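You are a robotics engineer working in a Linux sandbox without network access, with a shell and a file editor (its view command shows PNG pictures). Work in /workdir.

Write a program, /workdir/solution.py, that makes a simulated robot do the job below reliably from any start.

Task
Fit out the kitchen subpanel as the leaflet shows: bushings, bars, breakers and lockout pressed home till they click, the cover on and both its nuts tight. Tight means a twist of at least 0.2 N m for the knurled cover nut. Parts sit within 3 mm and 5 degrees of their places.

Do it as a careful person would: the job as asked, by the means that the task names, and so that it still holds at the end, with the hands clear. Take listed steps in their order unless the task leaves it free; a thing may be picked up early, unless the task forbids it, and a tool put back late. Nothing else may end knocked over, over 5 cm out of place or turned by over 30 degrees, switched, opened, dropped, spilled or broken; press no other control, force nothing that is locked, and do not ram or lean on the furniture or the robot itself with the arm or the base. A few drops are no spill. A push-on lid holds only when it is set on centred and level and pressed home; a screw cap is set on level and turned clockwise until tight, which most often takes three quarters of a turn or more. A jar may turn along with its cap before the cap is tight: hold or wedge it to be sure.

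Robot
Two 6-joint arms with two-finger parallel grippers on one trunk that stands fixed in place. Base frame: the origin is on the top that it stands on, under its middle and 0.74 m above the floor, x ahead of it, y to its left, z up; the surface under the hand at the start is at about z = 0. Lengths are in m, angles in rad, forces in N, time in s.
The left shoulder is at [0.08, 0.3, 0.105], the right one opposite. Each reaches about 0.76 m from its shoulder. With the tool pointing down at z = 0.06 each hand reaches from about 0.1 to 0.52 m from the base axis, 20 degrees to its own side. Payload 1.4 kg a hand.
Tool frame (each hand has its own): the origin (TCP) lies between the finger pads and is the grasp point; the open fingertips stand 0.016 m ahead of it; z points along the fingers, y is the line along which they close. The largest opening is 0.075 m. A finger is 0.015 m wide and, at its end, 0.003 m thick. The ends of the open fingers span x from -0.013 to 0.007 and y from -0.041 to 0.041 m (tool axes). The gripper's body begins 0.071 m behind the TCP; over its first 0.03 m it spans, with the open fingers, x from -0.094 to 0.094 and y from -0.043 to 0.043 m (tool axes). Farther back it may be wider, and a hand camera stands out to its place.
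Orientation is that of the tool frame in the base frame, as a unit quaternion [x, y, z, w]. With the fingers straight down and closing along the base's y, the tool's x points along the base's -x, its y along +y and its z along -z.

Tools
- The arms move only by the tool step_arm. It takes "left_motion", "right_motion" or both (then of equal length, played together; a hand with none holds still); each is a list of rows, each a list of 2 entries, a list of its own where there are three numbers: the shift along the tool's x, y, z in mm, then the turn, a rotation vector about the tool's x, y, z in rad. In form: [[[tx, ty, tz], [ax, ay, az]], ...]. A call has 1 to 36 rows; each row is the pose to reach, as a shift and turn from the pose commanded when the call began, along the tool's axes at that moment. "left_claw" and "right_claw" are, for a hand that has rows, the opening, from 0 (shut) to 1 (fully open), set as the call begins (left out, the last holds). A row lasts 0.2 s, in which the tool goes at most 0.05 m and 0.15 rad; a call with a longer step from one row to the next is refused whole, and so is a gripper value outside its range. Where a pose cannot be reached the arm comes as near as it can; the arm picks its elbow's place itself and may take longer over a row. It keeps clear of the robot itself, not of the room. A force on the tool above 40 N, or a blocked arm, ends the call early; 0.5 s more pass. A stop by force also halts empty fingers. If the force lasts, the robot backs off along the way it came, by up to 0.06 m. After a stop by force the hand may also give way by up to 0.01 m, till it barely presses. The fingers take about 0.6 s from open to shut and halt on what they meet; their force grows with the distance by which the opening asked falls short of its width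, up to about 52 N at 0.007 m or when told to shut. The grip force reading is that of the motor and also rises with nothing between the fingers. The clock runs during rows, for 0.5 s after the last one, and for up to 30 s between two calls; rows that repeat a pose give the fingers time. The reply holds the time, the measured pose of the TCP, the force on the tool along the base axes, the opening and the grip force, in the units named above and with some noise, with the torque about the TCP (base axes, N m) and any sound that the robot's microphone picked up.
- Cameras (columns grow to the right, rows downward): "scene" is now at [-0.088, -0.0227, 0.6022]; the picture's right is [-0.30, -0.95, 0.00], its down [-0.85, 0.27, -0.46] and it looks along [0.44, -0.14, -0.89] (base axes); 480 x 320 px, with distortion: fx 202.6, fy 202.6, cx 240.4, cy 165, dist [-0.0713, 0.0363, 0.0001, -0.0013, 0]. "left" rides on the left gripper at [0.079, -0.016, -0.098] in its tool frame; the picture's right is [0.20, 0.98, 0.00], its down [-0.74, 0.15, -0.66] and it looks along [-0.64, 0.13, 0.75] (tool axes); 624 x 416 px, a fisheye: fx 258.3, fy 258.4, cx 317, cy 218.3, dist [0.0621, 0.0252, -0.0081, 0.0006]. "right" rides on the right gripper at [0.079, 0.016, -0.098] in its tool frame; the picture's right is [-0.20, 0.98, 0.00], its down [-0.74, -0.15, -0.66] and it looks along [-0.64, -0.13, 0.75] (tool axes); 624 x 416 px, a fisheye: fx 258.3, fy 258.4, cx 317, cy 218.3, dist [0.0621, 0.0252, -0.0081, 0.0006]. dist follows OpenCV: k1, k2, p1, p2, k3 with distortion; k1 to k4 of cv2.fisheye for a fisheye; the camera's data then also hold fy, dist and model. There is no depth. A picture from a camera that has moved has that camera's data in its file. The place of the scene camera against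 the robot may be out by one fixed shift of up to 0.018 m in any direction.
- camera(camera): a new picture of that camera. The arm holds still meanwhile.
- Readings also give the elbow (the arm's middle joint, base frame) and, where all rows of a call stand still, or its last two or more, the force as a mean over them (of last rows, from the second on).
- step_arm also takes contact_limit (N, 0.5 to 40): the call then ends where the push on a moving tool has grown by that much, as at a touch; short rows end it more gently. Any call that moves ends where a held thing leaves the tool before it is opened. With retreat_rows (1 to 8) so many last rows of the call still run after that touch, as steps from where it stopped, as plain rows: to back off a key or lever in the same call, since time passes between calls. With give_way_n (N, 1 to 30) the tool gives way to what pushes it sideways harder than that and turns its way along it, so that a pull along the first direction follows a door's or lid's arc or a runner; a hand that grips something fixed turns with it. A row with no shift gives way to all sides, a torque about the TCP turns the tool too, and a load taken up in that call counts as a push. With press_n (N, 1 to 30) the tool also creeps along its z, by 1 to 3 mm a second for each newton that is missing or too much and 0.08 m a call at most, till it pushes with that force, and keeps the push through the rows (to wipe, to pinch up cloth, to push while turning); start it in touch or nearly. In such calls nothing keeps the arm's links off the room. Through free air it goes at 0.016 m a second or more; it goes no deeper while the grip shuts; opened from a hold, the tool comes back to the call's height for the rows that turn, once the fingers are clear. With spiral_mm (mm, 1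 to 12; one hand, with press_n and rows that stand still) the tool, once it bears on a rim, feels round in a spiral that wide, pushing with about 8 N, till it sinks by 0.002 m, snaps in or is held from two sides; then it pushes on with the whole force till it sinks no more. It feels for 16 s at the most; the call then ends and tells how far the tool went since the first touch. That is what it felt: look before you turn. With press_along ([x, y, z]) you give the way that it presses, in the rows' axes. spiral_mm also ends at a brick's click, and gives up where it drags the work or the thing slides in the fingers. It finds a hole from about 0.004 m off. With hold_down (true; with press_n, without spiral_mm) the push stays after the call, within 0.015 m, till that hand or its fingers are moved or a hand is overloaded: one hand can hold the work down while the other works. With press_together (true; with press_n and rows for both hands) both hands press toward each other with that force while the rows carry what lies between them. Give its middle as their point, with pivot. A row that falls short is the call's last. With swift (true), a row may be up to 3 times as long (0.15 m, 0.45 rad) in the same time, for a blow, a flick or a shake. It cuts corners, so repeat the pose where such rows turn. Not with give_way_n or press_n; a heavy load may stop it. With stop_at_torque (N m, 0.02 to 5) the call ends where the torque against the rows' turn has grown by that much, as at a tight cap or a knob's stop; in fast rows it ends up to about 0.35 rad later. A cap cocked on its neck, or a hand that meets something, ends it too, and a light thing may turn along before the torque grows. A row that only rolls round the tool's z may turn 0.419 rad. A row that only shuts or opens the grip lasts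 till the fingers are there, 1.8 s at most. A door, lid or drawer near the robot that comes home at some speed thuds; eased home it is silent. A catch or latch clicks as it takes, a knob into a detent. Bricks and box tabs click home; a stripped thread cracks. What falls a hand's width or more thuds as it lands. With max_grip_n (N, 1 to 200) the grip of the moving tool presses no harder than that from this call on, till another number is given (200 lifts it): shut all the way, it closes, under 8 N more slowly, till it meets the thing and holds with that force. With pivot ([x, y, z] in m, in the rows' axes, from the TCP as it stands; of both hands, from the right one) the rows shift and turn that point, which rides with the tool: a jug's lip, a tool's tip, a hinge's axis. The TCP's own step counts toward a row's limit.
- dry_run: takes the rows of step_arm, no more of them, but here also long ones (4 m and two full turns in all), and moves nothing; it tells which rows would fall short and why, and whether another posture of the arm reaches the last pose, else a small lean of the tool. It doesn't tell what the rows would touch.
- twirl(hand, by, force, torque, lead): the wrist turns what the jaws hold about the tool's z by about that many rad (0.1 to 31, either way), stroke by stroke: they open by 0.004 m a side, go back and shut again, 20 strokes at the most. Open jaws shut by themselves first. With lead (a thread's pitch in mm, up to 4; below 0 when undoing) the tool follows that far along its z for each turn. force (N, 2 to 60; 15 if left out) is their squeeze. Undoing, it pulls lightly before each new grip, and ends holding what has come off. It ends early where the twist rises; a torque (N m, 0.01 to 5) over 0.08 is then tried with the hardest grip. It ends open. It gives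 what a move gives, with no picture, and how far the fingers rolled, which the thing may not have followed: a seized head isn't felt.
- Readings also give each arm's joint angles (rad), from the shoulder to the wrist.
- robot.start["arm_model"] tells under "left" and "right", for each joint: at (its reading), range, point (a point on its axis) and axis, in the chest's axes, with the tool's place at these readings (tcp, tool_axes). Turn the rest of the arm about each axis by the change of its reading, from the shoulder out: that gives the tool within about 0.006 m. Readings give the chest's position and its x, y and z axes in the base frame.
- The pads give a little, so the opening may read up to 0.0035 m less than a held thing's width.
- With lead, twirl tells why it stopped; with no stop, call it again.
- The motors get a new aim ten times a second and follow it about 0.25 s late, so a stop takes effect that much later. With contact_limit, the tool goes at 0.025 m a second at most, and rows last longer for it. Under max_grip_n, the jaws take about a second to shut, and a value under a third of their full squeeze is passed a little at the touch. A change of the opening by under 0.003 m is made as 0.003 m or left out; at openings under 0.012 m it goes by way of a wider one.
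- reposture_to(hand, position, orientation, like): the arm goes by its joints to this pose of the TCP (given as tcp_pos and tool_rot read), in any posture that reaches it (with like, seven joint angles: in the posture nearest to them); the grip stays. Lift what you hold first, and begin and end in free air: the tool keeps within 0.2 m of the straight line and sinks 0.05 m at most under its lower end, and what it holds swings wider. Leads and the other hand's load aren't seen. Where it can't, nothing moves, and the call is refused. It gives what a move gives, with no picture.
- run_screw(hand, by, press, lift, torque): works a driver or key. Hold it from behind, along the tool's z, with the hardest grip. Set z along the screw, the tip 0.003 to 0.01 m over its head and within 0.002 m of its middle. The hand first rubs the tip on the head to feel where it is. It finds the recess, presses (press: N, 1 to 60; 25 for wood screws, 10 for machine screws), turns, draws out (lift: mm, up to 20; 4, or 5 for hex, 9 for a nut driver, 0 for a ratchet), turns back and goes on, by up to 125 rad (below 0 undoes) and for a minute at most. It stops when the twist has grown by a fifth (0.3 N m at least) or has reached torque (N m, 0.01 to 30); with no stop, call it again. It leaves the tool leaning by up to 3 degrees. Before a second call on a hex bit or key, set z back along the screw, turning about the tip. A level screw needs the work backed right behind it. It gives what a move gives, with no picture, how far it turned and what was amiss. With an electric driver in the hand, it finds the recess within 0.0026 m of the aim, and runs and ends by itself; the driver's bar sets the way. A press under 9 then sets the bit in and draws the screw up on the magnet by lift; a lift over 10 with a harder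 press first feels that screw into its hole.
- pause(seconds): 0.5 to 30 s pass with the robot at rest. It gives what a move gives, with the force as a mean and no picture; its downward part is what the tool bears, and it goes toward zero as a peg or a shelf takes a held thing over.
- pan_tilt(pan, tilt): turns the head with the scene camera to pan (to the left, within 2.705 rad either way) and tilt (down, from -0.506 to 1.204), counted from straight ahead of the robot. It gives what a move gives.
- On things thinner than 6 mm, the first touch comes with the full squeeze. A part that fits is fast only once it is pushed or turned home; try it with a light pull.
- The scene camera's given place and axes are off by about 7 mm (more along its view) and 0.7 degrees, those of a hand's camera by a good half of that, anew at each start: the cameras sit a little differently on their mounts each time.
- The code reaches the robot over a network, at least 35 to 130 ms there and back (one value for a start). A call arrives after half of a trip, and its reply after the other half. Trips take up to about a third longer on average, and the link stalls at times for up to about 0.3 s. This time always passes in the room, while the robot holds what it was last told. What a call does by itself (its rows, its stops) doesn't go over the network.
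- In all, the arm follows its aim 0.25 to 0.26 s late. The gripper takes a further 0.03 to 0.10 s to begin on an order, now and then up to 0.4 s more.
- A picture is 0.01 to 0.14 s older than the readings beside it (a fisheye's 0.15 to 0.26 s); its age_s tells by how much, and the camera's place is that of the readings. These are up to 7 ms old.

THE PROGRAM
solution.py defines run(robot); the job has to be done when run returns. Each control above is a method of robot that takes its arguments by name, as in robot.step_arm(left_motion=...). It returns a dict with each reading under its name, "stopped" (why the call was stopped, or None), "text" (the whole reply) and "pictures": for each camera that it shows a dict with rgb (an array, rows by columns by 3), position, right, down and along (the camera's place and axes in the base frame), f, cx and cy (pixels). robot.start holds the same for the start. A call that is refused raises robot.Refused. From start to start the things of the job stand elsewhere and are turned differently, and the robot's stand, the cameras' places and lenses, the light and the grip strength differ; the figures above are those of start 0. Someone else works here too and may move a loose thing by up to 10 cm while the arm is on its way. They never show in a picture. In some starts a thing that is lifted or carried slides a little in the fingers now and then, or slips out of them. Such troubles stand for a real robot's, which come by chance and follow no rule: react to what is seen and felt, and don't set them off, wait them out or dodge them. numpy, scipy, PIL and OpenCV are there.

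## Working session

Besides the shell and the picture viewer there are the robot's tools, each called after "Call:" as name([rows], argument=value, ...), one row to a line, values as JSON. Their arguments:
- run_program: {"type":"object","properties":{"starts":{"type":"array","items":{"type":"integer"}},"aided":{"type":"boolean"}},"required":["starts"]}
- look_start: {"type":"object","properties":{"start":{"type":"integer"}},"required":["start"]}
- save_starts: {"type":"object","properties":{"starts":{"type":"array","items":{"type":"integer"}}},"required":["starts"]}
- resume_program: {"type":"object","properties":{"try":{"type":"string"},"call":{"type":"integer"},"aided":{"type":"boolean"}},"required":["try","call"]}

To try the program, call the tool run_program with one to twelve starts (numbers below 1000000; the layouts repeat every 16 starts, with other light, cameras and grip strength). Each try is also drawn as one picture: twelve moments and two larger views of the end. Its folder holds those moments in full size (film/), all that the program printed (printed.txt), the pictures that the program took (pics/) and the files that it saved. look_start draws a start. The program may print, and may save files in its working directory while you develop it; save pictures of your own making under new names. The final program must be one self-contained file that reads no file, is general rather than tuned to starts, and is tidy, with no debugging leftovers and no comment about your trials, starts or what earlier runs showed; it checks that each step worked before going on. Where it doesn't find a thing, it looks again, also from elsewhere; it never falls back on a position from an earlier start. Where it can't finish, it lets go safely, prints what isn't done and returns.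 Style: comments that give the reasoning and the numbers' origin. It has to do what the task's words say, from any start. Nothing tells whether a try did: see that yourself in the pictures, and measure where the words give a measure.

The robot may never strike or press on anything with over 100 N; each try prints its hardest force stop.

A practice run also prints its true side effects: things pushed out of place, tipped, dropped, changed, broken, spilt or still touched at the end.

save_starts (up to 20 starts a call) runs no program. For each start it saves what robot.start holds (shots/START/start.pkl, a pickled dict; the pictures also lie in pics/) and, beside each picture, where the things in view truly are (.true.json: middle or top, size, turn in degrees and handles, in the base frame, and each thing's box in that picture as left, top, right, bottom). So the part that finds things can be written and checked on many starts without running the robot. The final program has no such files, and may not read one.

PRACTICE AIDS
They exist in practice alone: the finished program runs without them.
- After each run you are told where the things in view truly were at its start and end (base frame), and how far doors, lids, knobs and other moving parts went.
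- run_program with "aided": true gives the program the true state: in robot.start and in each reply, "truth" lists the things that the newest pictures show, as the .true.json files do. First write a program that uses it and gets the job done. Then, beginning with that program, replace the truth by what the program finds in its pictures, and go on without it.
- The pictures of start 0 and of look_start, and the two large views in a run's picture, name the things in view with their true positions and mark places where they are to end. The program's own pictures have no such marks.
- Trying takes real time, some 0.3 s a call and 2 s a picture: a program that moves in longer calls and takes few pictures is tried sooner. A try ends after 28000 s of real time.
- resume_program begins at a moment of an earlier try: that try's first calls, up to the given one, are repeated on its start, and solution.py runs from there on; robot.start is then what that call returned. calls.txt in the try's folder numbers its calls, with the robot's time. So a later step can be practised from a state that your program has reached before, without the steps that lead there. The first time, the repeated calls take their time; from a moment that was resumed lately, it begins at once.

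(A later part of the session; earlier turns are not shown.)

```bash
cd /workdir; cat src/i_job.py src/j_job.py
```

```text
# ----------------------------------------------------------------------------
# Getting to know the place.
# ----------------------------------------------------------------------------

# Views of the box that exercise every joint: the point looked at (mm, box axes), the way the
# camera faces (degrees), its distance (m), and the hand's lean outward and sideways.
CALIBRATION_VIEWS = dict(
    right=[(-10, 0, 0, 0.27, 0, 0), (-10, 0, 85, 0.25, 0, 0), (0, 0, 30, 0.26, 0.5, 0.25), (-30, -30, -45, 0.22, 0, 0)],
    left=[(0, 30, -60, 0.28, 0, 0), (0, 30, -110, 0.26, 0, 0), (0, 40, -10, 0.26, 0, 0), (-20, 20, -55, 0.3, 0.6, 0.2)])
PARKED_SWING = dict(right=-60 * DEG, left=40 * DEG)  # out of the other arm's way and of the scene camera's
CELLS = np.c_[grid(*(np.arange(a + 0.02, b, 0.02) for a, b in BENCH.T))]
CELLS = np.c_[CELLS, np.full(len(CELLS), 0.01)]


class Explorer:
    def __init__(self, robot):
        self.robot = robot
        self.right, self.left = self.arms = Arm(robot, "right"), Arm(robot, "left")
        self.world = World(self.arms)
        self.out = None  # the arm that is at work; the other one is parked

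    def obstacles(self, arm, but=None):
        other = self.left if arm is self.right else self.right
        return self.world.things(but) + [Thing("parked arm", flat(*other.chain.base[:2], PARKED_SWING[other.side]))]

    def parked(self, arm):
        return tucked(arm, np.r_[PARKED_SWING[arm.side], np.zeros(5)])

    def go(self, arm, goal, opening=None, but=None):
        """Through the air to the joint angles `goal`."""
        if self.out not in (None, arm):
            self.go(self.out, self.parked(self.out))
        self.out = arm
        hand = arm.hand(max(arm.opening, opening or 0), arm.held)
        way = None if goal is None else route(arm, goal, self.obstacles(arm, but), hand)
        if way is None:
            raise Trouble(f"no clear way for the {arm.side} arm")
        arm.follow(way, opening, 0.6 if arm.held else 1.0)

    def scene_view(self, pan, tilt):
        self.robot.pan_tilt(pan=pan, tilt=tilt)
        pic = self.robot.camera(camera="scene")["pictures"]["scene"]
        return View(pic, camera_place(pic))

    def find_box(self):
        """The box and the leaflet, roughly, from the head.  Returns the view that showed them."""
        pic = self.robot.start["pictures"]["scene"]
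        others = (self.scene_view(pan, tilt) for tilt in (1.1, 0.85) for pan in (-0.5, 0.0, 0.5))
        for view in itertools.chain([View(pic, camera_place(pic))], others):
            fit = self.world.first_sight_of_box(view, np.arange(-42, 43, 6) * DEG)
            if fit:
                self.world.box = Thing("box", flat(*fit.T[:2, 3], yaw_of(fit.T)))
                self.world.leaflet = Thing("leaflet", Finder(view).leaflet(self.world.box)[1])
                return view
        raise Trouble("the box isn't to be seen")

    def calibrate(self, arm):
        world, calibration = self.world, arm.calibration
        view, fit = arm.find_fingers(arm.view_of(self.robot.start["pictures"][arm.side]))
        dev_print(arm.side, "fingers", fit.share)  #DEV
        if fit.share > 0.6:
            calibration.note_fingers(view, fit)
            calibration.refit(world.box.T)
        views = CALIBRATION_VIEWS[arm.side]
        for k, (x, y, yaw, distance, lean, side) in enumerate(views * 2):
            if k >= len(views) and len(calibration.sightings) >= 3:
                return
            point, distance = apply(world.box.T, (x * MM, y * MM, 0.02)), distance + 0.02 * (k >= len(views))
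            goal = vantage(arm, point, yaw_of(world.box.T) + yaw * DEG, distance, self.obstacles(arm), lean, side)
            if goal is None:
                continue
            self.go(arm, goal)
            view = arm.look()
            if not calibration.sightings or world.see_box(arm, view) is None:
                fit = world.first_sight_of_box(view, yaw_of(world.box.T) + np.arange(-12, 13, 3) * DEG)
                dev_print("    first sight", fit and (round(fit.share, 2), twist_to(world.box.T, fit.T) * TW))  #DEV
                if fit:
                    calibration.note_box(arm.q, view, fit)
            calibration.refit(world.box.T)
        if len(calibration.sightings) < 2:
            raise Trouble(f"the {arm.side} hand's camera doesn't find the box")

    def get_ready(self):
        world = self.world
        scene = self.find_box()
        dev_tag("cal")  #DEV
        self.out = self.left
        self.calibrate(self.right)
        # The arm tells better than the head where the box is, so all that the head saw moves along.
        shift = self.right.calibration.values[10:13] * (1, 1, 0)
        self.right.calibration.values[10:13] -= shift
        world.box.T, world.leaflet.T, scene.place = (shifted(T, -shift) for T in (world.box.T, world.leaflet.T, scene.place))
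        self.calibrate(self.left)
        # The hands look first where the head sees something that is neither wood nor known.
        interest, shown = np.full(len(CELLS), 0.3), scene.shows(CELLS)
        uv = scene.pixel(CELLS[shown])
        wood = cv2.erode(Finder(scene).likeness("wood"), np.ones((5, 5)))[tuple(uv.round().astype(int).T[::-1])]
        interest[shown] = np.where(scene.trace(world.fixed(), uv).thing < 0, 1.03 - np.clip(2 * wood, 0, 1), 0.1)
        self.survey(interest, world.missing, 16)

    def stations(self, arm):
        """Places to look at the bench from, each with the cells that it shows well."""
        pic = self.robot.start["pictures"][arm.side]
        for swing, radius, turn in itertools.product(np.arange(-80, 61, 14) * DEG, (0.17, 0.3, 0.43, 0.56), (0, -0.8, 0.8)):
            point = arm.chain.base + (radius * math.cos(swing), radius * math.sin(swing), 0.02)
            q = vantage(arm, point, swing + turn, 0.26, self.obstacles(arm)) if on_bench(point[:2]) else None
            if q is not None:
                view = arm.view_of(pic, q)
                shown = view.shows(CELLS) & (np.linalg.norm(CELLS - view.place[:3, 3], axis=1) < 0.34)
                shown[shown] = view.trace(self.world.fixed(), view.pixel(CELLS[shown])).thing < 0
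                yield arm, q, shown

    def survey(self, interest, wanted, most):
        """Looks from wherever most of the interesting cells show, till nothing is wanted any more."""
        dev_tag("survey")  #DEV
        stations = [station for arm in self.arms if not arm.held for station in self.stations(arm)]
        for _ in range(most):
            if not wanted() or not stations:
                return
            gains = [interest[shown].sum() / (1 + 0.3 * abs(q[0] - arm.q[0]) + 0.3 * abs(q[5]) + 1.5 * (arm is not self.out))
                     for arm, q, shown in stations]
            arm, q, shown = stations.pop(int(np.argmax(gains)))
            try:
                self.go(arm, q, FULL_OPENING)
            except Trouble:
                continue
            self.world.update(arm.look())
            interest[shown] *= 0.2
            dev_print("survey", arm.side, q.round(2), "missing", self.world.missing())  #DEV


# ----------------------------------------------------------------------------
# Taking and setting down.
# ----------------------------------------------------------------------------

def holds(arm, grip):
    return -4.5 < arm.opening / MM - grip.width < 4.0  # the pads give by up to 3.5 mm


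class Handler(Explorer):
    def pick(self, arm, part, then):
        """Looks from high up and again from just above, since the part may have been moved, and grips it."""
        dev_tag("pick")  #DEV
        grasp = height = None
        for _ in range(6):
            before = part.T
            if grasp is None:
                grasp, height = best_grasp(arm, part, self.obstacles(arm, part), then), None
                if grasp is None:
                    raise Trouble(f"the {part.kind} can't be gripped where it is")
            grip, T = grasp.grip, part.T @ grasp.reach
            opening, high = opening_for(grip, grip.play), CRUISE - grip.low * MM
            low = high if high < 55 * MM else (grip.top - grip.low + 14) * MM
            if height is None:
                self.go(arm, above(arm, T, high), max(opening, 45 * MM))  # wide enough to see between the fingers
                height = high
            else:
                arm.free_move(climb(arm, T, height, low))
                height = low
            view = arm.look()
            self.world.update(view)
            if part.seen_in is not view:
                raise Trouble(f"the {part.kind} isn't where it was")
            if not MARKS[part.kind].period:
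                part.T = flat(*part.T[:2, 3], yaw_of(before), part.T[2, 3])
            shift = twist_to(before, part.T)
            dev_print("  pick", arm.side, part.kind, round(height / MM), (shift * TW).round(1), "z", round(part.T[2, 3] / MM, 1), "cost", round(grasp.cost, 2), "lean", round(np.arccos(-grasp.hold[2, 2]), 2), round(norm(twist_to(grasp.hold, grasp.reach)[3:]), 2))  #DEV
            if norm(shift[:3]) > 15 * MM or abs(shift[5]) > 10 * DEG \
                    or awkwardness(arm, part.T @ grasp.reach, opening, self.obstacles(arm, part), margin=0.5) == np.inf:
                grasp = None
            elif height == low:
                break
        else:
            raise Trouble(f"the {part.kind} doesn't stay put")
        T, start = part.T @ grasp.reach, (grip.top - grip.low + 5) * MM
        arm.free_move(climb(arm, T, height, start), opening, rest=0)
        arm.settle(arm.calibration.tool(above(arm, T, start)), TIPS, 1.0 * MM)
        end = 5 * MM if grip.rests else 0.0
        arm.free_move(climb(arm, T, start, end, pace=0.3), rest=0)
        arm.settle(raised(T, end), TIPS, 0.8 * MM)
        if grip.rests:
            arm.press(2, 2.0)
        dev_print("  at grasp", (arm.T[:3, 3] - T[:3, 3]).round(4) * 1000, arm.force)  #DEV
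        arm.grip(0.0, 5)
        dev_print("  gripped", round(arm.opening / MM, 1), grip.width, (arm.T[:3, 3] - T[:3, 3]).round(4) * 1000, arm.force)  #DEV
        if not holds(arm, grip):
            self.back_off(arm, opening)
            raise Trouble(f"the fingers missed the {part.kind}")
        self.world.loose.remove(part)
        arm.held, arm.grasp = Thing(part.kind, inv(grasp.hold)), grasp
        arm.look()  #DEV

    def see_held(self, arm, view):
        """Measures how the part sits in the fingers.  It can slide along the pads and turn between them."""
        if not holds(arm, arm.grasp.grip):
            raise Trouble(f"the {arm.held.kind} has slipped out")
        planned = Thing(arm.held.kind, arm.T @ inv(arm.grasp.hold))
        spread = np.abs(np.kron(np.eye(2), arm.held.T[:3, :3].T)) @ np.r_[np.array([3, 1, 0.6 if arm.grasp.grip.rests else 2]) * MM, np.array([0.7, 0.4, 0.7]) * DEG]
        fit = view.fit(planned, self.world.things(), spread, (10, 6, 4, 2, 2))
        free = view.fit(planned.at(fit.T), self.world.things(), spread_of(3, 3, 3, 3), (4, 2, 2))  #DEV
        dev_print("    held", round(fit.share, 2), fit.count, (twist_to(planned.T, fit.T) * TW).round(1), "free", round(free.share, 2), (twist_to(planned.T, free.T) * TW).round(1), round(arm.opening / MM, 1))  #DEV
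        if fit.share < 0.4:
            raise Trouble(f"the {planned.kind} isn't seen in the fingers")
        arm.held.T = inv(arm.T) @ fit.T

    def back_off(self, arm, opening):
        """Lets go and rises straight up."""
        arm.held = None
        arm.grip(opening, 5)
        arm.free_move(climb(arm, arm.T, 0, max(25 * MM, CRUISE + 5 * MM - apply(arm.T, TIPS)[2])))

    def free_spots(self, kind, near):
        """Poses on the bench, nearest to a point first, with a finger's room all round the part."""
        shape, things = SHAPES[kind], self.world.things()
        outline = np.c_[grid(*(np.linspace(-h, h, 2 + int(h / 0.008)) for h in shape.half[:2]))]
        spots = CELLS[on_bench(CELLS[:, :2] + 0.06) & on_bench(CELLS[:, :2] - 0.06)]
        for x, y, _ in sorted(spots, key=lambda spot: norm(spot[:2] - near[:2])):
            for yaw in np.array([0, -30, 30, -60, 60, 90] if MARKS[kind].period else [0]) * DEG:
                T = flat(x, y, yaw)
                skirt = np.c_[outline, np.full((len(outline), 2), 0.012)]
                if clearance(placed(T, skirt), things) > 0.016:
                    yield T

    def set_down(self, arm, then):
        """Sets the held part on the bench where the right hand can take it easily."""
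        dev_tag("set down")  #DEV
        kind, grasp, best = arm.held.kind, arm.grasp, (np.inf, None)
        between = (self.world.box.T[:3, 3] + arm.chain.base) / 2
        for T in itertools.islice(self.free_spots(kind, between), 400):
            cost, place = best_place(arm, kind, inv(arm.held.T), grasp.grip, same_places(kind, T), self.obstacles(arm), 15 * MM)
            if cost < best[0] and (again := best_grasp(self.right, Thing(kind, place), self.obstacles(self.right), then, best[0] - cost)):
                best = (cost + again.cost, place)
            if best[0] < 0.45:
                break
        if best[1] is None:
            raise Trouble(f"there is no room to set the {kind} down")
        place, foot = best[1], arm.held.T[:3, 3]
        T = place @ inv(arm.held.T)
        dev_print("  set down at", place[:3, 3], round(yaw_of(place) / DEG), round(best[0], 2))  #DEV
        self.go(arm, above(arm, T, CRUISE - 0.015, foot))
        view = arm.look()
        self.see_held(arm, view)
        self.world.update(view, [arm.held.at(arm.T @ arm.held.T)])
        T = place @ inv(arm.held.T)
        arm.free_move(climb(arm, T, CRUISE - 0.015, 10 * MM, foot))
        arm.press(3, 3.6)
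        dev_print("  down", (twist_to(place, arm.T @ arm.held.T) * TW).round(1), arm.force)  #DEV
        part = Thing(kind, upright(arm.T @ arm.held.T))
        part.facing = 1.0
        self.world.loose.append(part)
        self.back_off(arm, opening_for(grasp.grip, 6))
        return part


# ----------------------------------------------------------------------------
# Doing the job.
# ----------------------------------------------------------------------------

FERRY_COST = 0.5  # setting a part down and taking it again is as bad as a grasp that leans by this much


class Job(Handler):
    def cost_of_fitting(self, step):
        """For the right hand: a function from a grasp to the cost of fitting the part with it."""
        known, places = {}, same_places(step.kind, self.world.box.T @ step.seat)

        def cost(grasp):
            hold = grasp.hold if MARKS[step.kind].period else flat(0, 0, -yaw_of(grasp.hold @ pose(R=hand_down(0)))) @ grasp.hold
            key = (grasp.grip, tuple(hold.round(4).ravel()))
            if key not in known:
                too_slanted = step.kind == "nut" and hold[2, 2] > -0.999  # it is turned about the tool's z
                known[key] = np.inf if too_slanted else best_place(
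                    self.right, step.kind, hold, grasp.grip, places, self.obstacles(self.right), step.stops[-1])[0]
            return known[key]
        return cost

    def fetch(self, step):
        """Gets a part for this step into the right hand, by way of a nearer spot if need be."""
        world, then = self.world, self.cost_of_fitting(step)
        if not world.of_kind(step.kind):
            self.survey(np.ones(len(CELLS)), lambda: not world.of_kind(step.kind), 10)
        ways = [(self.right, then), (self.right, lambda grasp: FERRY_COST + 0.3), (self.left, lambda grasp: FERRY_COST + 0.3)]
        plans = [(grasp.cost, part, arm, after) for part in world.of_kind(step.kind) for arm, after in ways
                 if (grasp := best_grasp(arm, part, self.obstacles(arm, part), after))]
        if not plans:
            raise Trouble(f"no {step.kind} is within reach")
        _, part, arm, after = min(plans, key=lambda plan: plan[0])
        self.pick(arm, part, after)
        if after is not then:
            self.pick(self.right, self.set_down(arm, then), then)

    def align(self, step):
        """Brings the held part to just above its seat.  One picture shows both it and the box, so
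        what is left of the calibration's error drops out.  Returns where the seat seems to be."""
        arm, world = self.right, self.world
        dev_tag("align")  #DEV
        places = same_places(step.kind, world.box.T @ step.seat)
        cost, seat = best_place(arm, step.kind, inv(arm.held.T), arm.grasp.grip, places, self.obstacles(arm), step.stops[-1], 0.3)
        if cost == np.inf:
            raise Trouble(f"the {step.kind} can't be fitted as it is held")
        in_box, height = inv(world.box.T) @ seat, step.stops[0]
        self.go(arm, above(arm, seat @ inv(arm.held.T), height, arm.held.T[:3, 3]))
        for stop in step.stops:
            if stop != height:
                arm.free_move(climb(arm, seat @ inv(arm.held.T), height, stop, arm.held.T[:3, 3], 0.3))
                height = stop
            for _ in range(3):
                view = arm.look()
                self.see_held(arm, view)
                box = world.see_box(arm, view, [arm.held.at(arm.T @ arm.held.T)])
                if box is None:
                    raise Trouble("the box isn't seen")
                seat, foot = box @ in_box, arm.held.T[:3, 3]
                off = twist_to(raised(seat, stop), arm.T @ arm.held.T)
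                dev_print("  align", step.kind, round(stop / MM), (off * TW).round(1))  #DEV
                arm.settle(arm.calibration.tool(above(arm, seat @ inv(arm.held.T), stop, foot)), foot, 0.5 * MM)
                if norm(off[:2]) < (2.5 if stop == step.stops[-1] else 5) * MM:
                    break
        return seat

    def press_till_it_snaps(self, arm, seat):
        """Pushes ever harder.  The controller's push ends at 30 N and a catch may need 45 N, so the
        last of it comes from aiming deeper, which the robot's own force stop bounds."""
        heard, down = arm.snaps, -seat[:3, 2]
        for force in (14, 21, 30):
            if arm.snaps == heard:
                arm.press(force, 1.4, down)
                dev_print("  press", force, ((arm.T[:3, 3] - seat[:3, 3]) * 1000).round(1), arm.force, round(arm.opening / MM, 1))  #DEV
        for _ in range(3):
            if arm.snaps == heard:
                stopped = arm.nudge(2 * MM * down)
                dev_print("  nudge", ((arm.T[:3, 3] - seat[:3, 3]) * 1000).round(1), arm.force)  #DEV
                if stopped:
                    break
        arm.press(3, 1.2, down)
        return arm.snaps > heard

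    def lower_into(self, step, seat):
        """Lowers the part till it bears on something; on a rim, it feels round for the way in."""
        arm, down = self.right, -seat[:3, 2]
        dev_tag("press")  #DEV
        arm.press(5, 3.0, down)
        off = twist_to(seat, arm.T @ arm.held.T)
        dev_print("  lowered", (off * TW).round(1), arm.force)  #DEV
        if off[2] > 5.5 * MM and step.kind != "nut":
            arm.look()  #DEV
            arm.press(10, 1.0, down, spiral_mm=3)
            off = twist_to(seat, arm.T @ arm.held.T)
            dev_print("  spiral", (off * TW).round(1), arm.force)  #DEV
        return off[2] < 5.5 * MM

    def see_seated(self, step):
        """How far from its seat the part is seen, as a twist, or None; and where the seat seems to be."""
        dev_tag("check")  #DEV
        world, view = self.world, self.right.look()
        box = world.see_box(self.right, view, [Thing(step.kind, world.box.T @ step.seat)])
        if box is None:
            raise Trouble("the box isn't seen")
        seat = box @ step.seat
        fit = view.fit(Thing(step.kind, seat), [world.box.at(box)], spread_of(3, 4, 2, 3), (8, 5, 3, 2))
        dev_print("  check", round(fit.share, 2), fit.count, (twist_to(seat, fit.T) * TW).round(1))  #DEV
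        return twist_to(seat, fit.T) if fit.share > 0.5 else None, seat

    def press_from_above(self, step, seat):
        """With the fingertips on its top the part is free to find its own way down."""
        arm, grip = self.right, PRESSES[step.kind]
        dev_tag("press top")  #DEV
        options = [(lean + awkwardness(arm, T, opening_for(grip, 0), self.obstacles(arm), 12 * MM), T) for yaw in grip.yaws
                   for lean in (0, 0.15, 0.3) for T in [seat @ grasp_of(grip, yaw * DEG, lean, 0).hold]]
        cost, T = min(options, key=lambda option: option[0])
        if cost == np.inf:
            raise Trouble(f"the fingers don't get at the {step.kind}'s top")
        self.go(arm, above(arm, T, 25 * MM), opening_for(grip, 0))
        arm.free_move(climb(arm, T, 25 * MM, 9 * MM, pace=0.3), rest=0)
        arm.settle(raised(T, 9 * MM), TIPS)
        arm.press(5, 2.0)
        dev_print("  on top", (arm.T[:3, 3] - T[:3, 3]).round(4) * 1000, arm.force)  #DEV
        snapped = self.press_till_it_snaps(arm, seat)
        self.back_off(arm, 45 * MM)
        return snapped

    def tighten(self):
        arm = self.right
        for _ in range(3):
            told = arm.twirl(by=20, force=20, torque=0.35, lead=1.0)
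            dev_print("  twirl", arm.T[:3, 3], arm.q)  #DEV
            arm.look()  #DEV
            if "tight" in told or "twist" in told:
                break

    def fit_part(self, step):
        arm = self.right
        self.fetch(step)
        heard, seat = arm.snaps, self.align(step)
        inside = self.lower_into(step, seat)
        if step.kind == "nut":
            arm.look()  #DEV
            self.tighten()
        elif not inside:
            raise Trouble(f"the {step.kind} doesn't go in")
        elif step.kind in PRESSES and arm.snaps == heard:
            self.press_till_it_snaps(arm, seat)
        self.back_off(arm, opening_for(arm.grasp.grip, RELEASE))
        _, seat = self.see_seated(step)
        if step.kind in PRESSES and arm.snaps == heard:
            self.press_from_above(step, seat)
            self.see_seated(step)
        dev_print("  DONE", step.kind, "snaps", arm.snaps - heard)  #DEV
        self.world.add_to_box(step)
        arm.calibration.refit(self.world.box.T)
```

```bash
cd /workdir; cat dev/lib.py dev/devlog.py dev/e6.py dev/show.py dev/t10.py dev/t9.py dev/build.sh
```

```text
import os,sys,pickle,json,glob,time
os.environ['OMP_NUM_THREADS']='1'; os.environ['OPENBLAS_NUM_THREADS']='1'
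for _f in sorted(glob.glob('/workdir/src/*.py')): exec(compile(open(_f).read(),_f,'exec'))
np.set_printoptions(suppress=True,linewidth=190,precision=3)
TW=np.array([1000]*3+[1/DEG]*3)
NAME={'subpanel cover':'cover','cable bushing':'bushing','white neutral bar':'neutral','green ground bar':'ground','wide main breaker':'main','yellow topped breaker':'yellow','blue topped breaker':'blue','white topped breaker':'white','knurled cover nut':'nut'}
def start(s): return pickle.load(open(f'/workdir/shots/{s}/start.pkl','rb'))
def truth(s):
    th={}
    for c in ('scene','left','right'):
        for t in json.load(open(f'/workdir/shots/{s%16}/pics/000_{c}.true.json'))['things']:
            if t['name'] in NAME: th[(NAME[t['name']],tuple(t['centre']))]=t['yaw']+90
    return [Thing(k[0],flat(k[1][0],k[1][1],v*DEG)) for k,v in th.items()]
def draw(view,things,sc=2,gamma=0.75,pts=()):
    im=cv2.resize(view.rgb[...,::-1],None,fx=sc,fy=sc,interpolation=cv2.INTER_CUBIC); im=np.clip((np.maximum(im,0)/255.)**gamma*270,0,255).astype(np.uint8)
    for t in things:
        P=view.outline(t,[o for o in things if o is not t])[0]
        for u in view.pixel(apply(t.T,P)): cv2.circle(im,tuple(((u+0.5)*sc-0.5).round().astype(int)),1 if sc>3 else 0,(255,0,255),-1)
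    for u in pts: cv2.circle(im,tuple(((u+0.5)*sc-0.5).round().astype(int)),1 if sc>3 else 0,(0,255,255),-1)
    return np.ascontiguousarray(im[::-1,::-1] if view.lens.fisheye else im)
def tile(ims,cols,out='/workdir/tmp/a.png',names=None):
    ims=[np.ascontiguousarray(i) for i in ims]
    for i,n in zip(ims,names or []): cv2.putText(i,str(n),(4,14),0,0.5,(0,255,255),1)
    h=max(i.shape[0] for i in ims); w=max(i.shape[1] for i in ims)
    ims=[cv2.copyMakeBorder(i,0,h-i.shape[0],0,w-i.shape[1],0) for i in ims]
    while len(ims)%cols: ims.append(np.zeros_like(ims[0]))
    cv2.imwrite(out,np.vstack([np.hstack(ims[i:i+cols]) for i in range(0,len(ims),cols)]))
class FakeRobot:
    def __init__(self,st): self.start=st
def dev_picture(*a): pass
def dev_print(*a): print(*a)
def dev_tag(*a): pass
def dev_move(*a): pass
def load(run):
    d=glob.glob(f'/workdir/runs/{run}')[0]
    return pickle.load(open(d+'/log.pkl','rb')),pickle.load(open(d+'/mov.pkl','rb')),pickle.load(open(d+'/start.pkl','rb'))
def view_from(arms,e,cal=None):
    a=arms[e['side']]; a.q=e['q']; a.opening=e['w']; a.calibration.values=e['cal'] if cal is None else cal
    return a.view_of(e['pic'])
def labelled():
    for e in pickle.load(open('/workdir/tmp/set.pkl','rb')):
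        v=View(e['pic'],e['place']); v.free=e['free']
        loose=[]
        for k,T,sh in e['loose']:
            t=Thing(k,T); t.sh=sh; loose.append(t)
        yield e,v,[Thing(k,T) for k,T in e['fixed']],loose
def dev_candidate(*a): pass
import pickle as _pk, time as _time, os as _os
np.set_printoptions(suppress=True,linewidth=190,precision=3)
TW=np.array([1000]*3+[1/DEG]*3)
_LOG=[];_MOV=[];_N=[0];_TAG=['']; _JOB=[None]
def dev_tag(t): _TAG[0]=t
def dev_picture(arm,pic,view):
    j=_JOB[0]
    _LOG.append(dict(name=_TAG[0],pic=pic,side=arm.side,q=arm.q.copy(),w=arm.opening,cal=arm.calibration.values.copy(),place=view.place.copy(),T=arm.T,time=arm.reply.get('time'),held=arm.held and (arm.held.kind,arm.held.T.copy()),
        things=[(t.kind,t.T.copy()) for t in j.dev_things()] if j else []))
def dev_move(arm,args):
    r=arm.reply
    extra=[l for l in r['text'].split('\n') if l and not any(l.startswith(x) for x in ('left_','right_','time','chest','head','left joints allow','right joints allow'))]
    _MOV.append(dict(tag=_TAG[0],side=arm.side,aim=arm.aim.copy(),q=arm.q.copy(),T=arm.T,bias=arm.bias.copy(),args={k:(len(v) if 'motion' in k else v) for k,v in args.items()},rep={k:v for k,v in r.items() if k not in('pictures','text')},extra=extra))
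    if extra or r['stopped']: dev_print('  note',arm.side,r['stopped'],extra)
def dev_print(*a):
    with open('dev.txt','a') as f: print(f"[{_MOV[-1]['rep']['time'] if _MOV else 0:.0f}s p{len(_LOG)} m{len(_MOV)}]",*a,file=f)
def dev_save(start=None):
    _pk.dump(_LOG,open('log.pkl','wb')); _pk.dump(_MOV,open('mov.pkl','wb'))
    if start is not None: _pk.dump(start,open('start.pkl','wb'))
def dev_candidate(*a): pass
import traceback
def run(robot):
    job=Job(robot); _JOB[0]=job; job.dev_things=lambda: job.world.things()
    try:
        job.get_ready()
        for k,stp in enumerate(STEPS):
            dev_print('=====',k,stp.kind)
            for attempt in range(2):
                try: job.fit_part(stp); break
                except Trouble as t:
                    dev_print('TROUBLE',t); job.out.look()
                    if job.out.held: return
    except Exception: dev_print(traceback.format_exc())
    finally: dev_save(robot.start)
import sys,cv2,numpy as np,pickle
# show.py log out cols scale crop(x0,y0,x1,y1 in upright picture) idx...
log=pickle.load(open(sys.argv[1],'rb')); out=sys.argv[2]; cols=int(sys.argv[3]); sc=float(sys.argv[4]); x0,y0,x1,y1=map(int,sys.argv[5].split(','))
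ims=[]
for i in map(int,sys.argv[6:]):
    e=log[i]; im=e['pic']['rgb'][...,::-1]
    if e['pic']['model']=='fisheye': im=im[::-1,::-1]
    im=cv2.resize(im[y0:y1,x0:x1],None,fx=sc,fy=sc,interpolation=cv2.INTER_CUBIC if sc>1 else cv2.INTER_AREA)
    cv2.putText(im,f"{i} {e['name']}",(4,14),0,0.5,(0,255,255),1); ims.append(im)
h=max(i.shape[0] for i in ims); w=max(i.shape[1] for i in ims)
ims=[cv2.copyMakeBorder(i,0,h-i.shape[0],0,w-i.shape[1],0) for i in ims]
while len(ims)%cols: ims.append(np.zeros_like(ims[0]))
cv2.imwrite(out,np.vstack([np.hstack(ims[i:i+cols]) for i in range(0,len(ims),cols)]))
exec(open('/workdir/dev/lib.py').read())
ims=[]
for run,i in [a.split(':') for a in sys.argv[1:]]:
    log,mov,st=load(run); arms={k:Arm(FakeRobot(st),k) for k in ('left','right')}
    e=log[int(i)]; v=view_from(arms,e); a=arms[e['side']]; held=Thing(*e['held'])
    box=Thing('box',e['things'][0][1]); t=held.at(a.T@held.T)
    spread=np.abs(np.kron(np.eye(2),held.T[:3,:3].T))@np.r_[np.array([3,1,3])*MM,np.array([1,3,1])*DEG]
    f=v.fit(t,[box],spread,(10,6,4,2,2)); print(f.share,f.count,twist_to(t.T,f.T)*TW, np.sqrt(np.diag(np.linalg.inv(f.information+np.eye(6))))*TW)
    for T in (t.T,f.T):
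        sc=5; im=draw(v,[],sc,0.55)[::-1,::-1].copy(); P,N,step,w=v.outline(t.at(T),[box]); uv=v.pixel(apply(T,P)); off,cl=v.find_edges(uv,N,step,4)
        m=cv2.resize(v.free,None,fx=sc,fy=sc,interpolation=cv2.INTER_NEAREST); im[(m-cv2.erode(m,np.ones((3,3))))>0]=(255,255,0)
        for u,n,o,c in zip(uv,N,off,cl):
            p=tuple(((u+0.5)*sc-0.5).round().astype(int)); cv2.circle(im,p,2,(255,0,255),-1)
            if c>0.25: cv2.line(im,p,tuple(((u+o*n+0.5)*sc-0.5).round().astype(int)),(0,255,0),1)
        c=(v.pixel(t.middle)*sc).astype(int); ims.append(im[max(0,c[1]-360):c[1]+360,c[0]-225:c[0]+225][::-1,::-1])
tile(ims,4)
exec(open('/workdir/dev/lib.py').read())
import functools
for s in range(16):
    st=start(s); arms={k:Arm(FakeRobot(st),k) for k in ('left','right')}; R=arms['right']
    p=st['pictures']['scene']; v=View(p,camera_place(p)); F=Finder(v)
    sc,T=max((c for patch in F.patches('box',[],3) for c in F.poses_at('box',patch,[],np.arange(-36,37,6)*DEG)),key=lambda c:c[0])
    T=v.fit(Thing('box',T),[],spread_of(15,2,0.7,5),(4,3,2,2)).T; box=Thing('box',flat(*T[:2,3],yaw_of(T)))
    leaf=Thing('leaflet',F.leaflet(box)[1]); fixed=[box,leaf,Thing('mast',np.eye(4))]+[Thing('pedestal',pose(a.chain.base)) for a in arms.values()]
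    loose=truth(s); out=[]; t0=time.time()
    for stp in STEPS[:-1]:
        c=[]
        memo={}
        def then(g):
            key=(g.hold.round(5).tobytes() if MARKS[stp.kind].period else round(g.cost,3)*np.sign(g.hold[2,0]))
            if key not in memo: memo[key]=best_place(R,stp.kind,g.hold,g.grip,same_places(stp.kind,box.T@stp.seat),fixed,stp.stops[-1])[0]
            return memo[key] if stp.kind!='nut' or g.cost==0 else np.inf
        parts=[t for t in loose if t.kind==stp.kind]
        if not parts: out.append('?'); continue
        for part in parts:
            g=best_grasp(R,part,fixed+[t for t in loose if t is not part],then)
            if g: c.append((g.cost,g,part))
        if c:
            _,g,part=min(c,key=lambda a:a[0]); out.append(f"{stp.kind[:3]}{GRIPS[stp.kind].index(g.grip)}:{tilt_of(g.hold@np.diag([1,-1,-1,1])):.1f}/{norm(twist_to(g.hold,g.reach)[3:]):.1f}".replace('0.0/0.0','').replace('0.','.'))
        else:
            part=parts[0]; gs=[best_grasp(a,part,fixed+[t for t in loose if t is not part]) for a in arms.values()]
            out.append(f"[{stp.kind[:3]} "+' '.join(f"{tilt_of(g.hold@np.diag([1,-1,-1,1])):.1f}/{norm(twist_to(g.hold,g.reach)[3:]):.1f}".replace('0.','.') if g else '-' for g in gs)+(f" r={min(norm((part.T[:3,3]-a.chain.base)) for a in arms.values()):.3f}" if not any(gs) else '')+']')
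        loose.remove(part); fixed.append(Thing(stp.kind,box.T@stp.seat))
    print(s,' '.join(out),round(time.time()-t0))
#!/bin/bash
# build.sh [extra files...] : development build
cd /workdir; cat src/*.py dev/devlog.py "$@" > solution.py; python -m py_compile solution.py
```

```bash
cd /workdir; grep -v "see \|new \|survey" runs/009_start9/dev.txt | cut -c1-170 | tail -62
```

```text
[75s p17 m20]   pick right bushing 20 [0.9 0.5 0.7 0.  0.  0. ] z 2.4 cost 0.29 lean 0.0 0.0
[78s p17 m23]   at grasp [-0.   0.2  0.8] [-1.8 -1.4  2.1]
[80s p17 m24]   gripped 27.3 29 [0.3 0.6 0.5] [-1.9 -0.9  2.9]
[87s p19 m25]     held 0.5 68 [-0.2  0.3 -1.8 -0.4  0.2 -0. ] free 0.61 [ 0.2 -0.8 -2.3 -4.1 -1.7  0. ] 26.8
[87s p19 m25]     box 0.51 489 [0.4 4.3 3.4 0.1 0.2 0. ]
[87s p19 m25]   align bushing 16 [-3.4 -1.3 -3.3 -0.2  0.2  0.1]
[90s p20 m29]     held 0.6 68 [-0.4  0.9 -1.1 -0.1  0.1 -0. ] free 0.69 [ 0.4 -0.1 -1.7 -3.2 -2.9  0. ] 26.8
[90s p20 m29]     box 0.52 503 [ 0.5  4.1  3.8  0.1  0.1 -0. ]
[90s p20 m29]   align bushing 16 [-1.   1.2  0.7  0.1  0.1  0.1]
[97s p20 m34]   lowered [-0.1  0.3  1.8  0.1 -0.1 -0.2] [0.1 0.7 6.9]
[99s p20 m35]   note right None ['heard: snap']
[99s p20 m35]   press 14 [ 0.5 -0.7 32.1] [ 0.8 -4.  15.9] 26.8
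[105s p21 m38]     box 0.65 583 [-0.3  3.1  3.3  0.1  0.3  0. ]
[105s p21 m38]   check 0.78 89 [-0.2  0.4  1.9 -0.5 -1.1 -0. ]
[105s p21 m38]   DONE bushing snaps 1
[105s p21 m38] ===== 1 bushing
[111s p22 m39]   pick right bushing 75 [ 2.4  6.  -2.9  0.   0.   0. ] z 1.1 cost 0.18 lean 0.0 0.0
[113s p23 m40]   pick right bushing 20 [ 0.8 -0.4 -0.5  0.   0.   0. ] z 0.6 cost 0.18 lean 0.0 0.0
[118s p23 m46]   at grasp [ 0.2 -0.5 -0.2] [ 0.7 -0.8  0.5]
[120s p23 m47]   gripped 28.4 29 [ 1.1  0.4 -0.1] [-2.1  0.6  0.5]
[127s p25 m48]     held 0.64 60 [-0.3  0.   0.1 -0.2  0.2 -0. ] free 0.84 [ 0.3 -1.  -0.1 -5.  -1.9  0. ] 28.4
[127s p25 m48]     box 0.64 760 [ 0.3 -0.2  1.1  0.1  0.   0.2]
[127s p25 m48]   align bushing 16 [ 0.7  1.1  2.1  0.  -0.1 -0.1]
[132s p25 m51]   lowered [-0.2 -0.5  1.1  0.2 -0.2 -0.1] [2.5 0.8 6.2]
[134s p25 m52]   press 14 [ 0.3 -0.2 31.4] [ 2.1  2.4 14.6] 28.4
[136s p25 m53]   note right None ['heard: snap']
[136s p25 m53]   press 21 [-0.2 -0.3 29.6] [ 2.3  3.2 21.8] 28.4
[142s p26 m56]     box 0.71 878 [-0.4 -0.2  1.4  0.1  0.1  0. ]
[142s p26 m56]   check 0.78 81 [ 0.7 -0.1  0.4  0.3 -2.1 -0. ]
[142s p26 m56]   DONE bushing snaps 1
[142s p26 m56] ===== 2 bushing
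[148s p27 m57]   pick right bushing 75 [-5.5  6.4 -0.1  0.   0.   0. ] z 0.4 cost 0.19 lean 0.0 0.0
[150s p28 m58]   pick right bushing 20 [ 0.6  0.2 -0.1  0.   0.   0. ] z 0.3 cost 0.19 lean 0.0 0.0
[153s p28 m61]   at grasp [-0.3 -0.2  0.7] [ 0.5 -0.2  1.8]
[155s p28 m62]   gripped 28.8 29 [-0.9 -0.1  0.2] [ 1.2 -2.3  3.2]
[163s p30 m63]     held 0.59 59 [-0.2 -0.2  0.7 -0.4  0.1 -0. ] free 0.78 [ 0.  -1.1  0.8 -5.3 -1.2  0. ] 28.8
[163s p30 m63]     box 0.63 726 [-1.6  1.8  0.6 -0.2 -0.4  0.3]
[163s p30 m63]   align bushing 16 [-1.3 -0.2  3.2  0.2 -0.2  0.1]
[169s p30 m68]   lowered [-1.2 -0.4  1.8  0.1  0.2 -0.3] [1.6 0.3 7.5]
[171s p30 m69]   note right None ['heard: snap']
[171s p30 m69]   press 14 [ 0.1 -0.9 30.5] [ 2.5  1.8 14.9] 28.6
[177s p31 m72]     box 0.66 899 [-1.8  0.6  1.  -0.1 -0.1  0. ]
[177s p31 m72]   check 0.83 76 [ 0.9 -0.6  0.4 -0.6 -2.1 -0. ]
[177s p31 m72]   DONE bushing snaps 1
[177s p31 m72] ===== 3 bushing
[183s p32 m73]   pick right bushing 75 [ 6.1 -5.5  3.9  0.   0.   0. ] z 3.1 cost 0.65 lean 0.0 0.0
[186s p33 m74]   pick right bushing 20 [ 0.  -0.4 -2.7  0.   0.   0. ] z 0.4 cost 0.65 lean 0.0 0.0
[190s p33 m78]   at grasp [ 0.3 -0.4 -0.3] [-0.1  0.4  1.3]
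[191s p33 m79]   gripped 28.6 29 [-0.9 -0.1 -0.5] [-2.1  0.7  1.6]
[198s p35 m80]     held 0.66 57 [ 0.3  3.6  3.4 -0.3  0.4  0. ] free 0.68 [ 0.   3.2  3.5 -1.9  1.3 -0. ] 28.6
[198s p35 m80]     box 0.59 606 [-0.8  0.9  0.3 -0.2 -0.2  0.1]
[198s p35 m80]   align bushing 16 [-0.6  4.9  4.6 -0.2 -0.  -0.5]
[202s p36 m84]     held 0.59 58 [-0.3  0.5  0.3 -0.1  0.1  0. ] free 0.83 [-0.5 -1.1 -0.5 -4.9  1.8  0. ] 28.6
[202s p36 m84]     box 0.62 620 [-0.5 -0.7  0.5 -0.3 -0.2 -0.2]
[202s p36 m84]   align bushing 16 [-0.4 -3.6 -3.6  0.2 -0.   0.1]
[205s p37 m87]     held 0.58 54 [ 0.4  3.6  3.3 -0.3  0.4 -0. ] free 0.63 [-0.1  2.5  2.8 -2.2  1.6  0. ] 28.6
[205s p37 m87]     box 0.6 595 [-0.2  0.6 -0.1 -0.1  0.   0. ]
[205s p37 m87]   align bushing 16 [ 0.1  4.5  3.1  0.   0.3 -0.3]
[212s p37 m92]   lowered [ 0.5  0.6 13.7  0.  -0.3 -0.1] [4.  0.8 8.1]
[229s p38 m93]   note right None ['the right tool went since the first touch: [-0.0003, -0.0006, 0.0]']
[229s p38 m93]   spiral [ 0.1  1.5 13.4  0.2 -0.6 -0.6] [-1.4  0.7 11.1]
[229s p38 m93] TROUBLE the bushing doesn't go in
```

```bash
cd /workdir; grep -v "see \|new \|survey" runs/009_start10/dev.txt | cut -c1-170 | tail -82
```

```text
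[40s p7 m9]     first sight None
[74s p15 m18] ===== 0 bushing
[80s p16 m19]   pick right bushing 75 [ 1.9 -2.5  4.8  0.   0.   0. ] z 3.8 cost 0.32 lean 0.0 0.0
[83s p17 m20]   pick right bushing 20 [ 1.  -0.9  0.   0.   0.   0. ] z 3.8 cost 0.32 lean 0.0 0.0
[86s p17 m23]   at grasp [-0.2  0.  -0.2] [-0.3 -0.4  1. ]
[88s p17 m24]   gripped 28.7 29 [-0.   0.3 -0.6] [-2.   1.6  1. ]
[97s p19 m26]     held 0.67 70 [ 0.2 -0.7  1.6 -0.3 -0.  -0. ] free 0.72 [ 0.9 -2.2  0.9 -5.2 -2.8  0. ] 28.7
[97s p19 m26]     box 0.57 459 [ 0.4  2.3  2.6 -0.   0.8  0.1]
[97s p19 m26]   align bushing 16 [-1.2 -3.3 -0.4 -0.6 -0.5  0.1]
[101s p20 m30]     held 0.62 70 [-0.  -0.5  1.9 -0.2 -0.  -0. ] free 0.78 [ 0.8 -1.9  1.3 -4.7 -2.6  0. ] 28.7
[101s p20 m30]     box 0.51 440 [ 0.8  2.1  2.7 -0.   0.7  0. ]
[101s p20 m30]   align bushing 16 [-0.4  0.6  0.6  0.3  0.3  0. ]
[108s p20 m35]   lowered [-0.4  0.9  1.4  0.2  0.1 -0.1] [ 0.  -1.5  5.9]
[110s p20 m36]   press 14 [-0.6  1.2 29.7] [ 3.1 -1.  15.6] 28.7
[113s p20 m37]   note right None ['heard: snap']
[113s p20 m37]   press 21 [-0.5  1.1 28.6] [ 4.5 -1.1 21.6] 28.7
[118s p21 m40]     box 0.67 572 [-0.8  1.1  2.6 -0.2  0.8 -0. ]
[118s p21 m40]   check 0.73 89 [ 0.2 -0.1  0.9 -0.8 -1.2 -0. ]
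[118s p21 m40]   DONE bushing snaps 1
[118s p21 m40] ===== 1 bushing
[125s p22 m41]   pick right bushing 75 [-1.6 -0.7 -4.6  0.   0.   0. ] z 2.0 cost 0.21 lean 0.0 0.0
[127s p23 m42]   pick right bushing 20 [-0.2 -0.6 -0.7  0.   0.   0. ] z 1.2 cost 0.21 lean 0.0 0.0
[131s p23 m45]   at grasp [ 0.2 -0.2 -0.2] [-0.6 -1.1  1.3]
[133s p23 m46]   gripped 28.1 29 [-0.1  0.3 -0.7] [-0.9  2.7  0.9]
[141s p25 m47]     held 0.73 58 [-0.3  1.   2.3 -0.5 -0.1  0. ] free 0.85 [-0.  -1.4  0.4 -4.  -1.1  0. ] 27.9
[141s p25 m47]     box 0.64 744 [-0.4  0.4  0.  -0.   0.3  0.2]
[141s p25 m47]   align bushing 16 [-0.8  1.6  3.  -0.7 -0.3 -0.2]
[148s p25 m52]   lowered [ 0.3  1.9  3.3  0.2 -0.1  0.3] [-0.6 -0.6  6.1]
[150s p25 m53]   press 14 [-0.4 -0.  31. ] [ 2.4  0.9 15.9] 27.9
[152s p25 m54]   note right None ['heard: snap']
[152s p25 m54]   press 21 [-0.8 -0.3 29.5] [ 4.2  3.6 21.3] 27.9
[158s p26 m57]     box 0.72 844 [-1.2 -0.3  0.8 -0.1  0.5  0. ]
[158s p26 m57]   check 0.82 83 [ 0.3 -0.3  0.9 -0.  -1.9 -0. ]
[158s p26 m57]   DONE bushing snaps 1
[158s p26 m57] ===== 2 bushing
[164s p27 m58]   pick right bushing 75 [-1.1 -0.  -1.8  0.   0.   0. ] z -0.3 cost 0.21 lean 0.0 0.0
[166s p28 m59]   pick right bushing 20 [ 0.4 -1.  -0.2  0.   0.   0. ] z -0.5 cost 0.21 lean 0.0 0.0
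[171s p28 m63]   at grasp [-0.5 -0.2 -0.3] [ 3.  -2.7  0.6]
[173s p28 m64]   gripped 28.9 29 [-0.6 -0.1 -0.1] [ 0.2  0.2 -1.3]
[180s p30 m65]     held 0.66 63 [-1.   0.6  0.9 -0.3  0.1  0. ] free 0.89 [-1.  -1.   0.4 -6.3  0.4  0. ] 28.9
[180s p30 m65]     box 0.59 719 [-0.1  0.3  0.1 -0.1  0.1  0.2]
[180s p30 m65]   align bushing 16 [-0.1  0.9  2.5 -0.2 -0.1 -0.3]
[187s p30 m70]   lowered [ 0.5  0.1  1.5 -0.2  0.1  0.3] [0.6 0.5 7.6]
[189s p30 m71]   note right None ['heard: snap']
[189s p30 m71]   press 14 [ 0.6  1.3 30.1] [ 2.4  1.  14.3] 28.9
[194s p31 m74]     box 0.67 893 [-1.   0.3  0.9 -0.   0.1  0.1]
[194s p31 m74]   check 0.81 82 [-0.  -0.4  1.4 -0.1 -1.2 -0. ]
[194s p31 m74]   DONE bushing snaps 1
[194s p31 m74] ===== 3 bushing
[200s p32 m75]   pick right bushing 75 [ 0.4 -1.5 -2.7  0.   0.   0. ] z -0.2 cost 0.46 lean 0.15 0.0
[203s p33 m76]   pick right bushing 20 [ 0.3 -0.7 -1.1  0.   0.   0. ] z -1.4 cost 0.46 lean 0.15 0.0
[206s p33 m79]   at grasp [-0.3  0.   0.8] [-1.4  1.5  5.4]
[208s p33 m80]   gripped 28.1 29 [-0.1  0.3  0.2] [-0.6  0.7  5.7]
[215s p35 m81]     held 0.67 68 [-0.5 -0.1  0.3 -0.1  0.1 -0. ] free 0.83 [-0.4 -1.3  0.4 -5.1 -0.3 -0. ] 28.1
[215s p35 m81]     box 0.64 586 [-1.9 -1.2 -0.3 -0.1  0.4 -0.1]
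[215s p35 m81]   align bushing 16 [-0.2 -1.7  1.4 -0.4 -0.1 -0.1]
[222s p35 m86]   lowered [ 0.3  0.7  1.7  0.1  0.1 -0.1] [1.1 0.5 8.5]
[224s p35 m87]   note right None ['heard: snap']
[224s p35 m87]   press 14 [ 2.   1.7 31.5] [ 4.8  2.1 16.7] 28.1
[230s p36 m90]     box 0.63 709 [-0.7  1.4 -2.4  0.1 -0.6  0.2]
[230s p36 m90]   check 0.79 77 [-1.1 -2.5  4.6 -0.1 -0.9 -0. ]
[230s p36 m90]   DONE bushing snaps 1
[230s p36 m90] ===== 4 neutral
[235s p37 m91]   pick right neutral 75 [ 5.2 -3.4  0.3  0.   0.   0.6] z -2.9 cost 0.73 lean 0.15 0.1
[237s p38 m92]   pick right neutral 21 [ 2.3 -0.4  1.3  0.   0.  -0.3] z -1.7 cost 0.73 lean 0.15 0.1
[239s p39 m93]   pick right neutral 75 [-0.4 -0.1  1.5  0.   0.   0.1] z -0.2 cost 0.87 lean 0.3 0.1
[241s p40 m94]   pick right neutral 21 [ 0.5  2.7  2.1  0.   0.  -0.2] z 1.9 cost 0.87 lean 0.3 0.1
[244s p40 m97]   at grasp [ 0.4 -0.   0.8] [0.4 0.5 1.7]
[246s p40 m98]   gripped 9.3 10.4 [-0.4 -0.2 -2.1] [5.7 3.5 1.5]
[256s p42 m100]     held 0.55 44 [ 1.4  6.8  9.8 -0.  -0.4 -0.4] free 0.8 [ 3.   7.5 11.8  2.  -5.2  0.1] 9.1
[256s p42 m100]     box 0.81 680 [ 0.4 -2.   0.2 -0.4  0.5 -0.1]
[256s p42 m100]   align neutral 14 [ 3.   3.7  7.4 -0.4  0.5 -1. ]
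[260s p43 m104]     held 0.41 49 [ 1.5 10.4  9.9 -0.1 -0.6 -0.2] free 0.64 [ 3.1 11.9 12.4  0.6 -5.1 -0.7] 9.1
[260s p43 m104]     box 0.8 647 [ 0.   0.9 -3.3  0.2  0.5 -0.1]
[260s p43 m104]   align neutral 14 [ 1.9  8.9  3.3  1.  -1.1  0.8]
[266s p44 m108]     held 0.5 37 [0.4 0.  0.9 0.1 0.1 1.8] free 0.78 [ 2.8  0.9  4.5  2.2 -4.4  1.6] 9.1
[266s p44 m108]     box 0.81 665 [-1.7  5.1 -4.9  1.   0.8 -0.4]
[266s p44 m108]   align neutral 14 [-0.  -3.9 -6.3  1.8  0.9  1. ]
[275s p44 m113]   lowered [ -3.1 -11.9   9.9  -2.8   1.8  -0.8] [-3.1  2.6  9.4]
[292s p45 m114]   note right None ['the right tool went since the first touch: [0.0004, 0.0, -0.0003]']
[292s p45 m114]   spiral [ -4.4 -11.7   9.5  -4.3   1.5  -1.4] [-7.2  9.4 13.7]
[292s p45 m114] TROUBLE the neutral doesn't go in
```

```bash
cd /workdir; python dev/t10.py 009_start7:25 009_start7:26 009_start10:41 009_start10:43
```

```text
0.8403611890073205 51 [ 0.223 -1.238 -0.72  -6.416 -2.36  -0.013] [ 0.581  0.883  1.076  1.064  1.361 57.296]
0.8130963225610374 58 [ 1.862 -4.123 -3.502 -4.693 -1.961  0.002] [ 0.498  0.8    0.931  1.058  1.31  57.296]
0.31409192247856144 41 [ 1.313  4.043  4.745  2.575 -1.058  1.062] [0.573 1.344 2.296 2.6   1.979 1.108]
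0.5808261154487409 48 [ 0.259  0.494  1.782 -1.672 -1.988 -4.049] [0.334 1.165 2.023 3.508 1.596 0.928]
```

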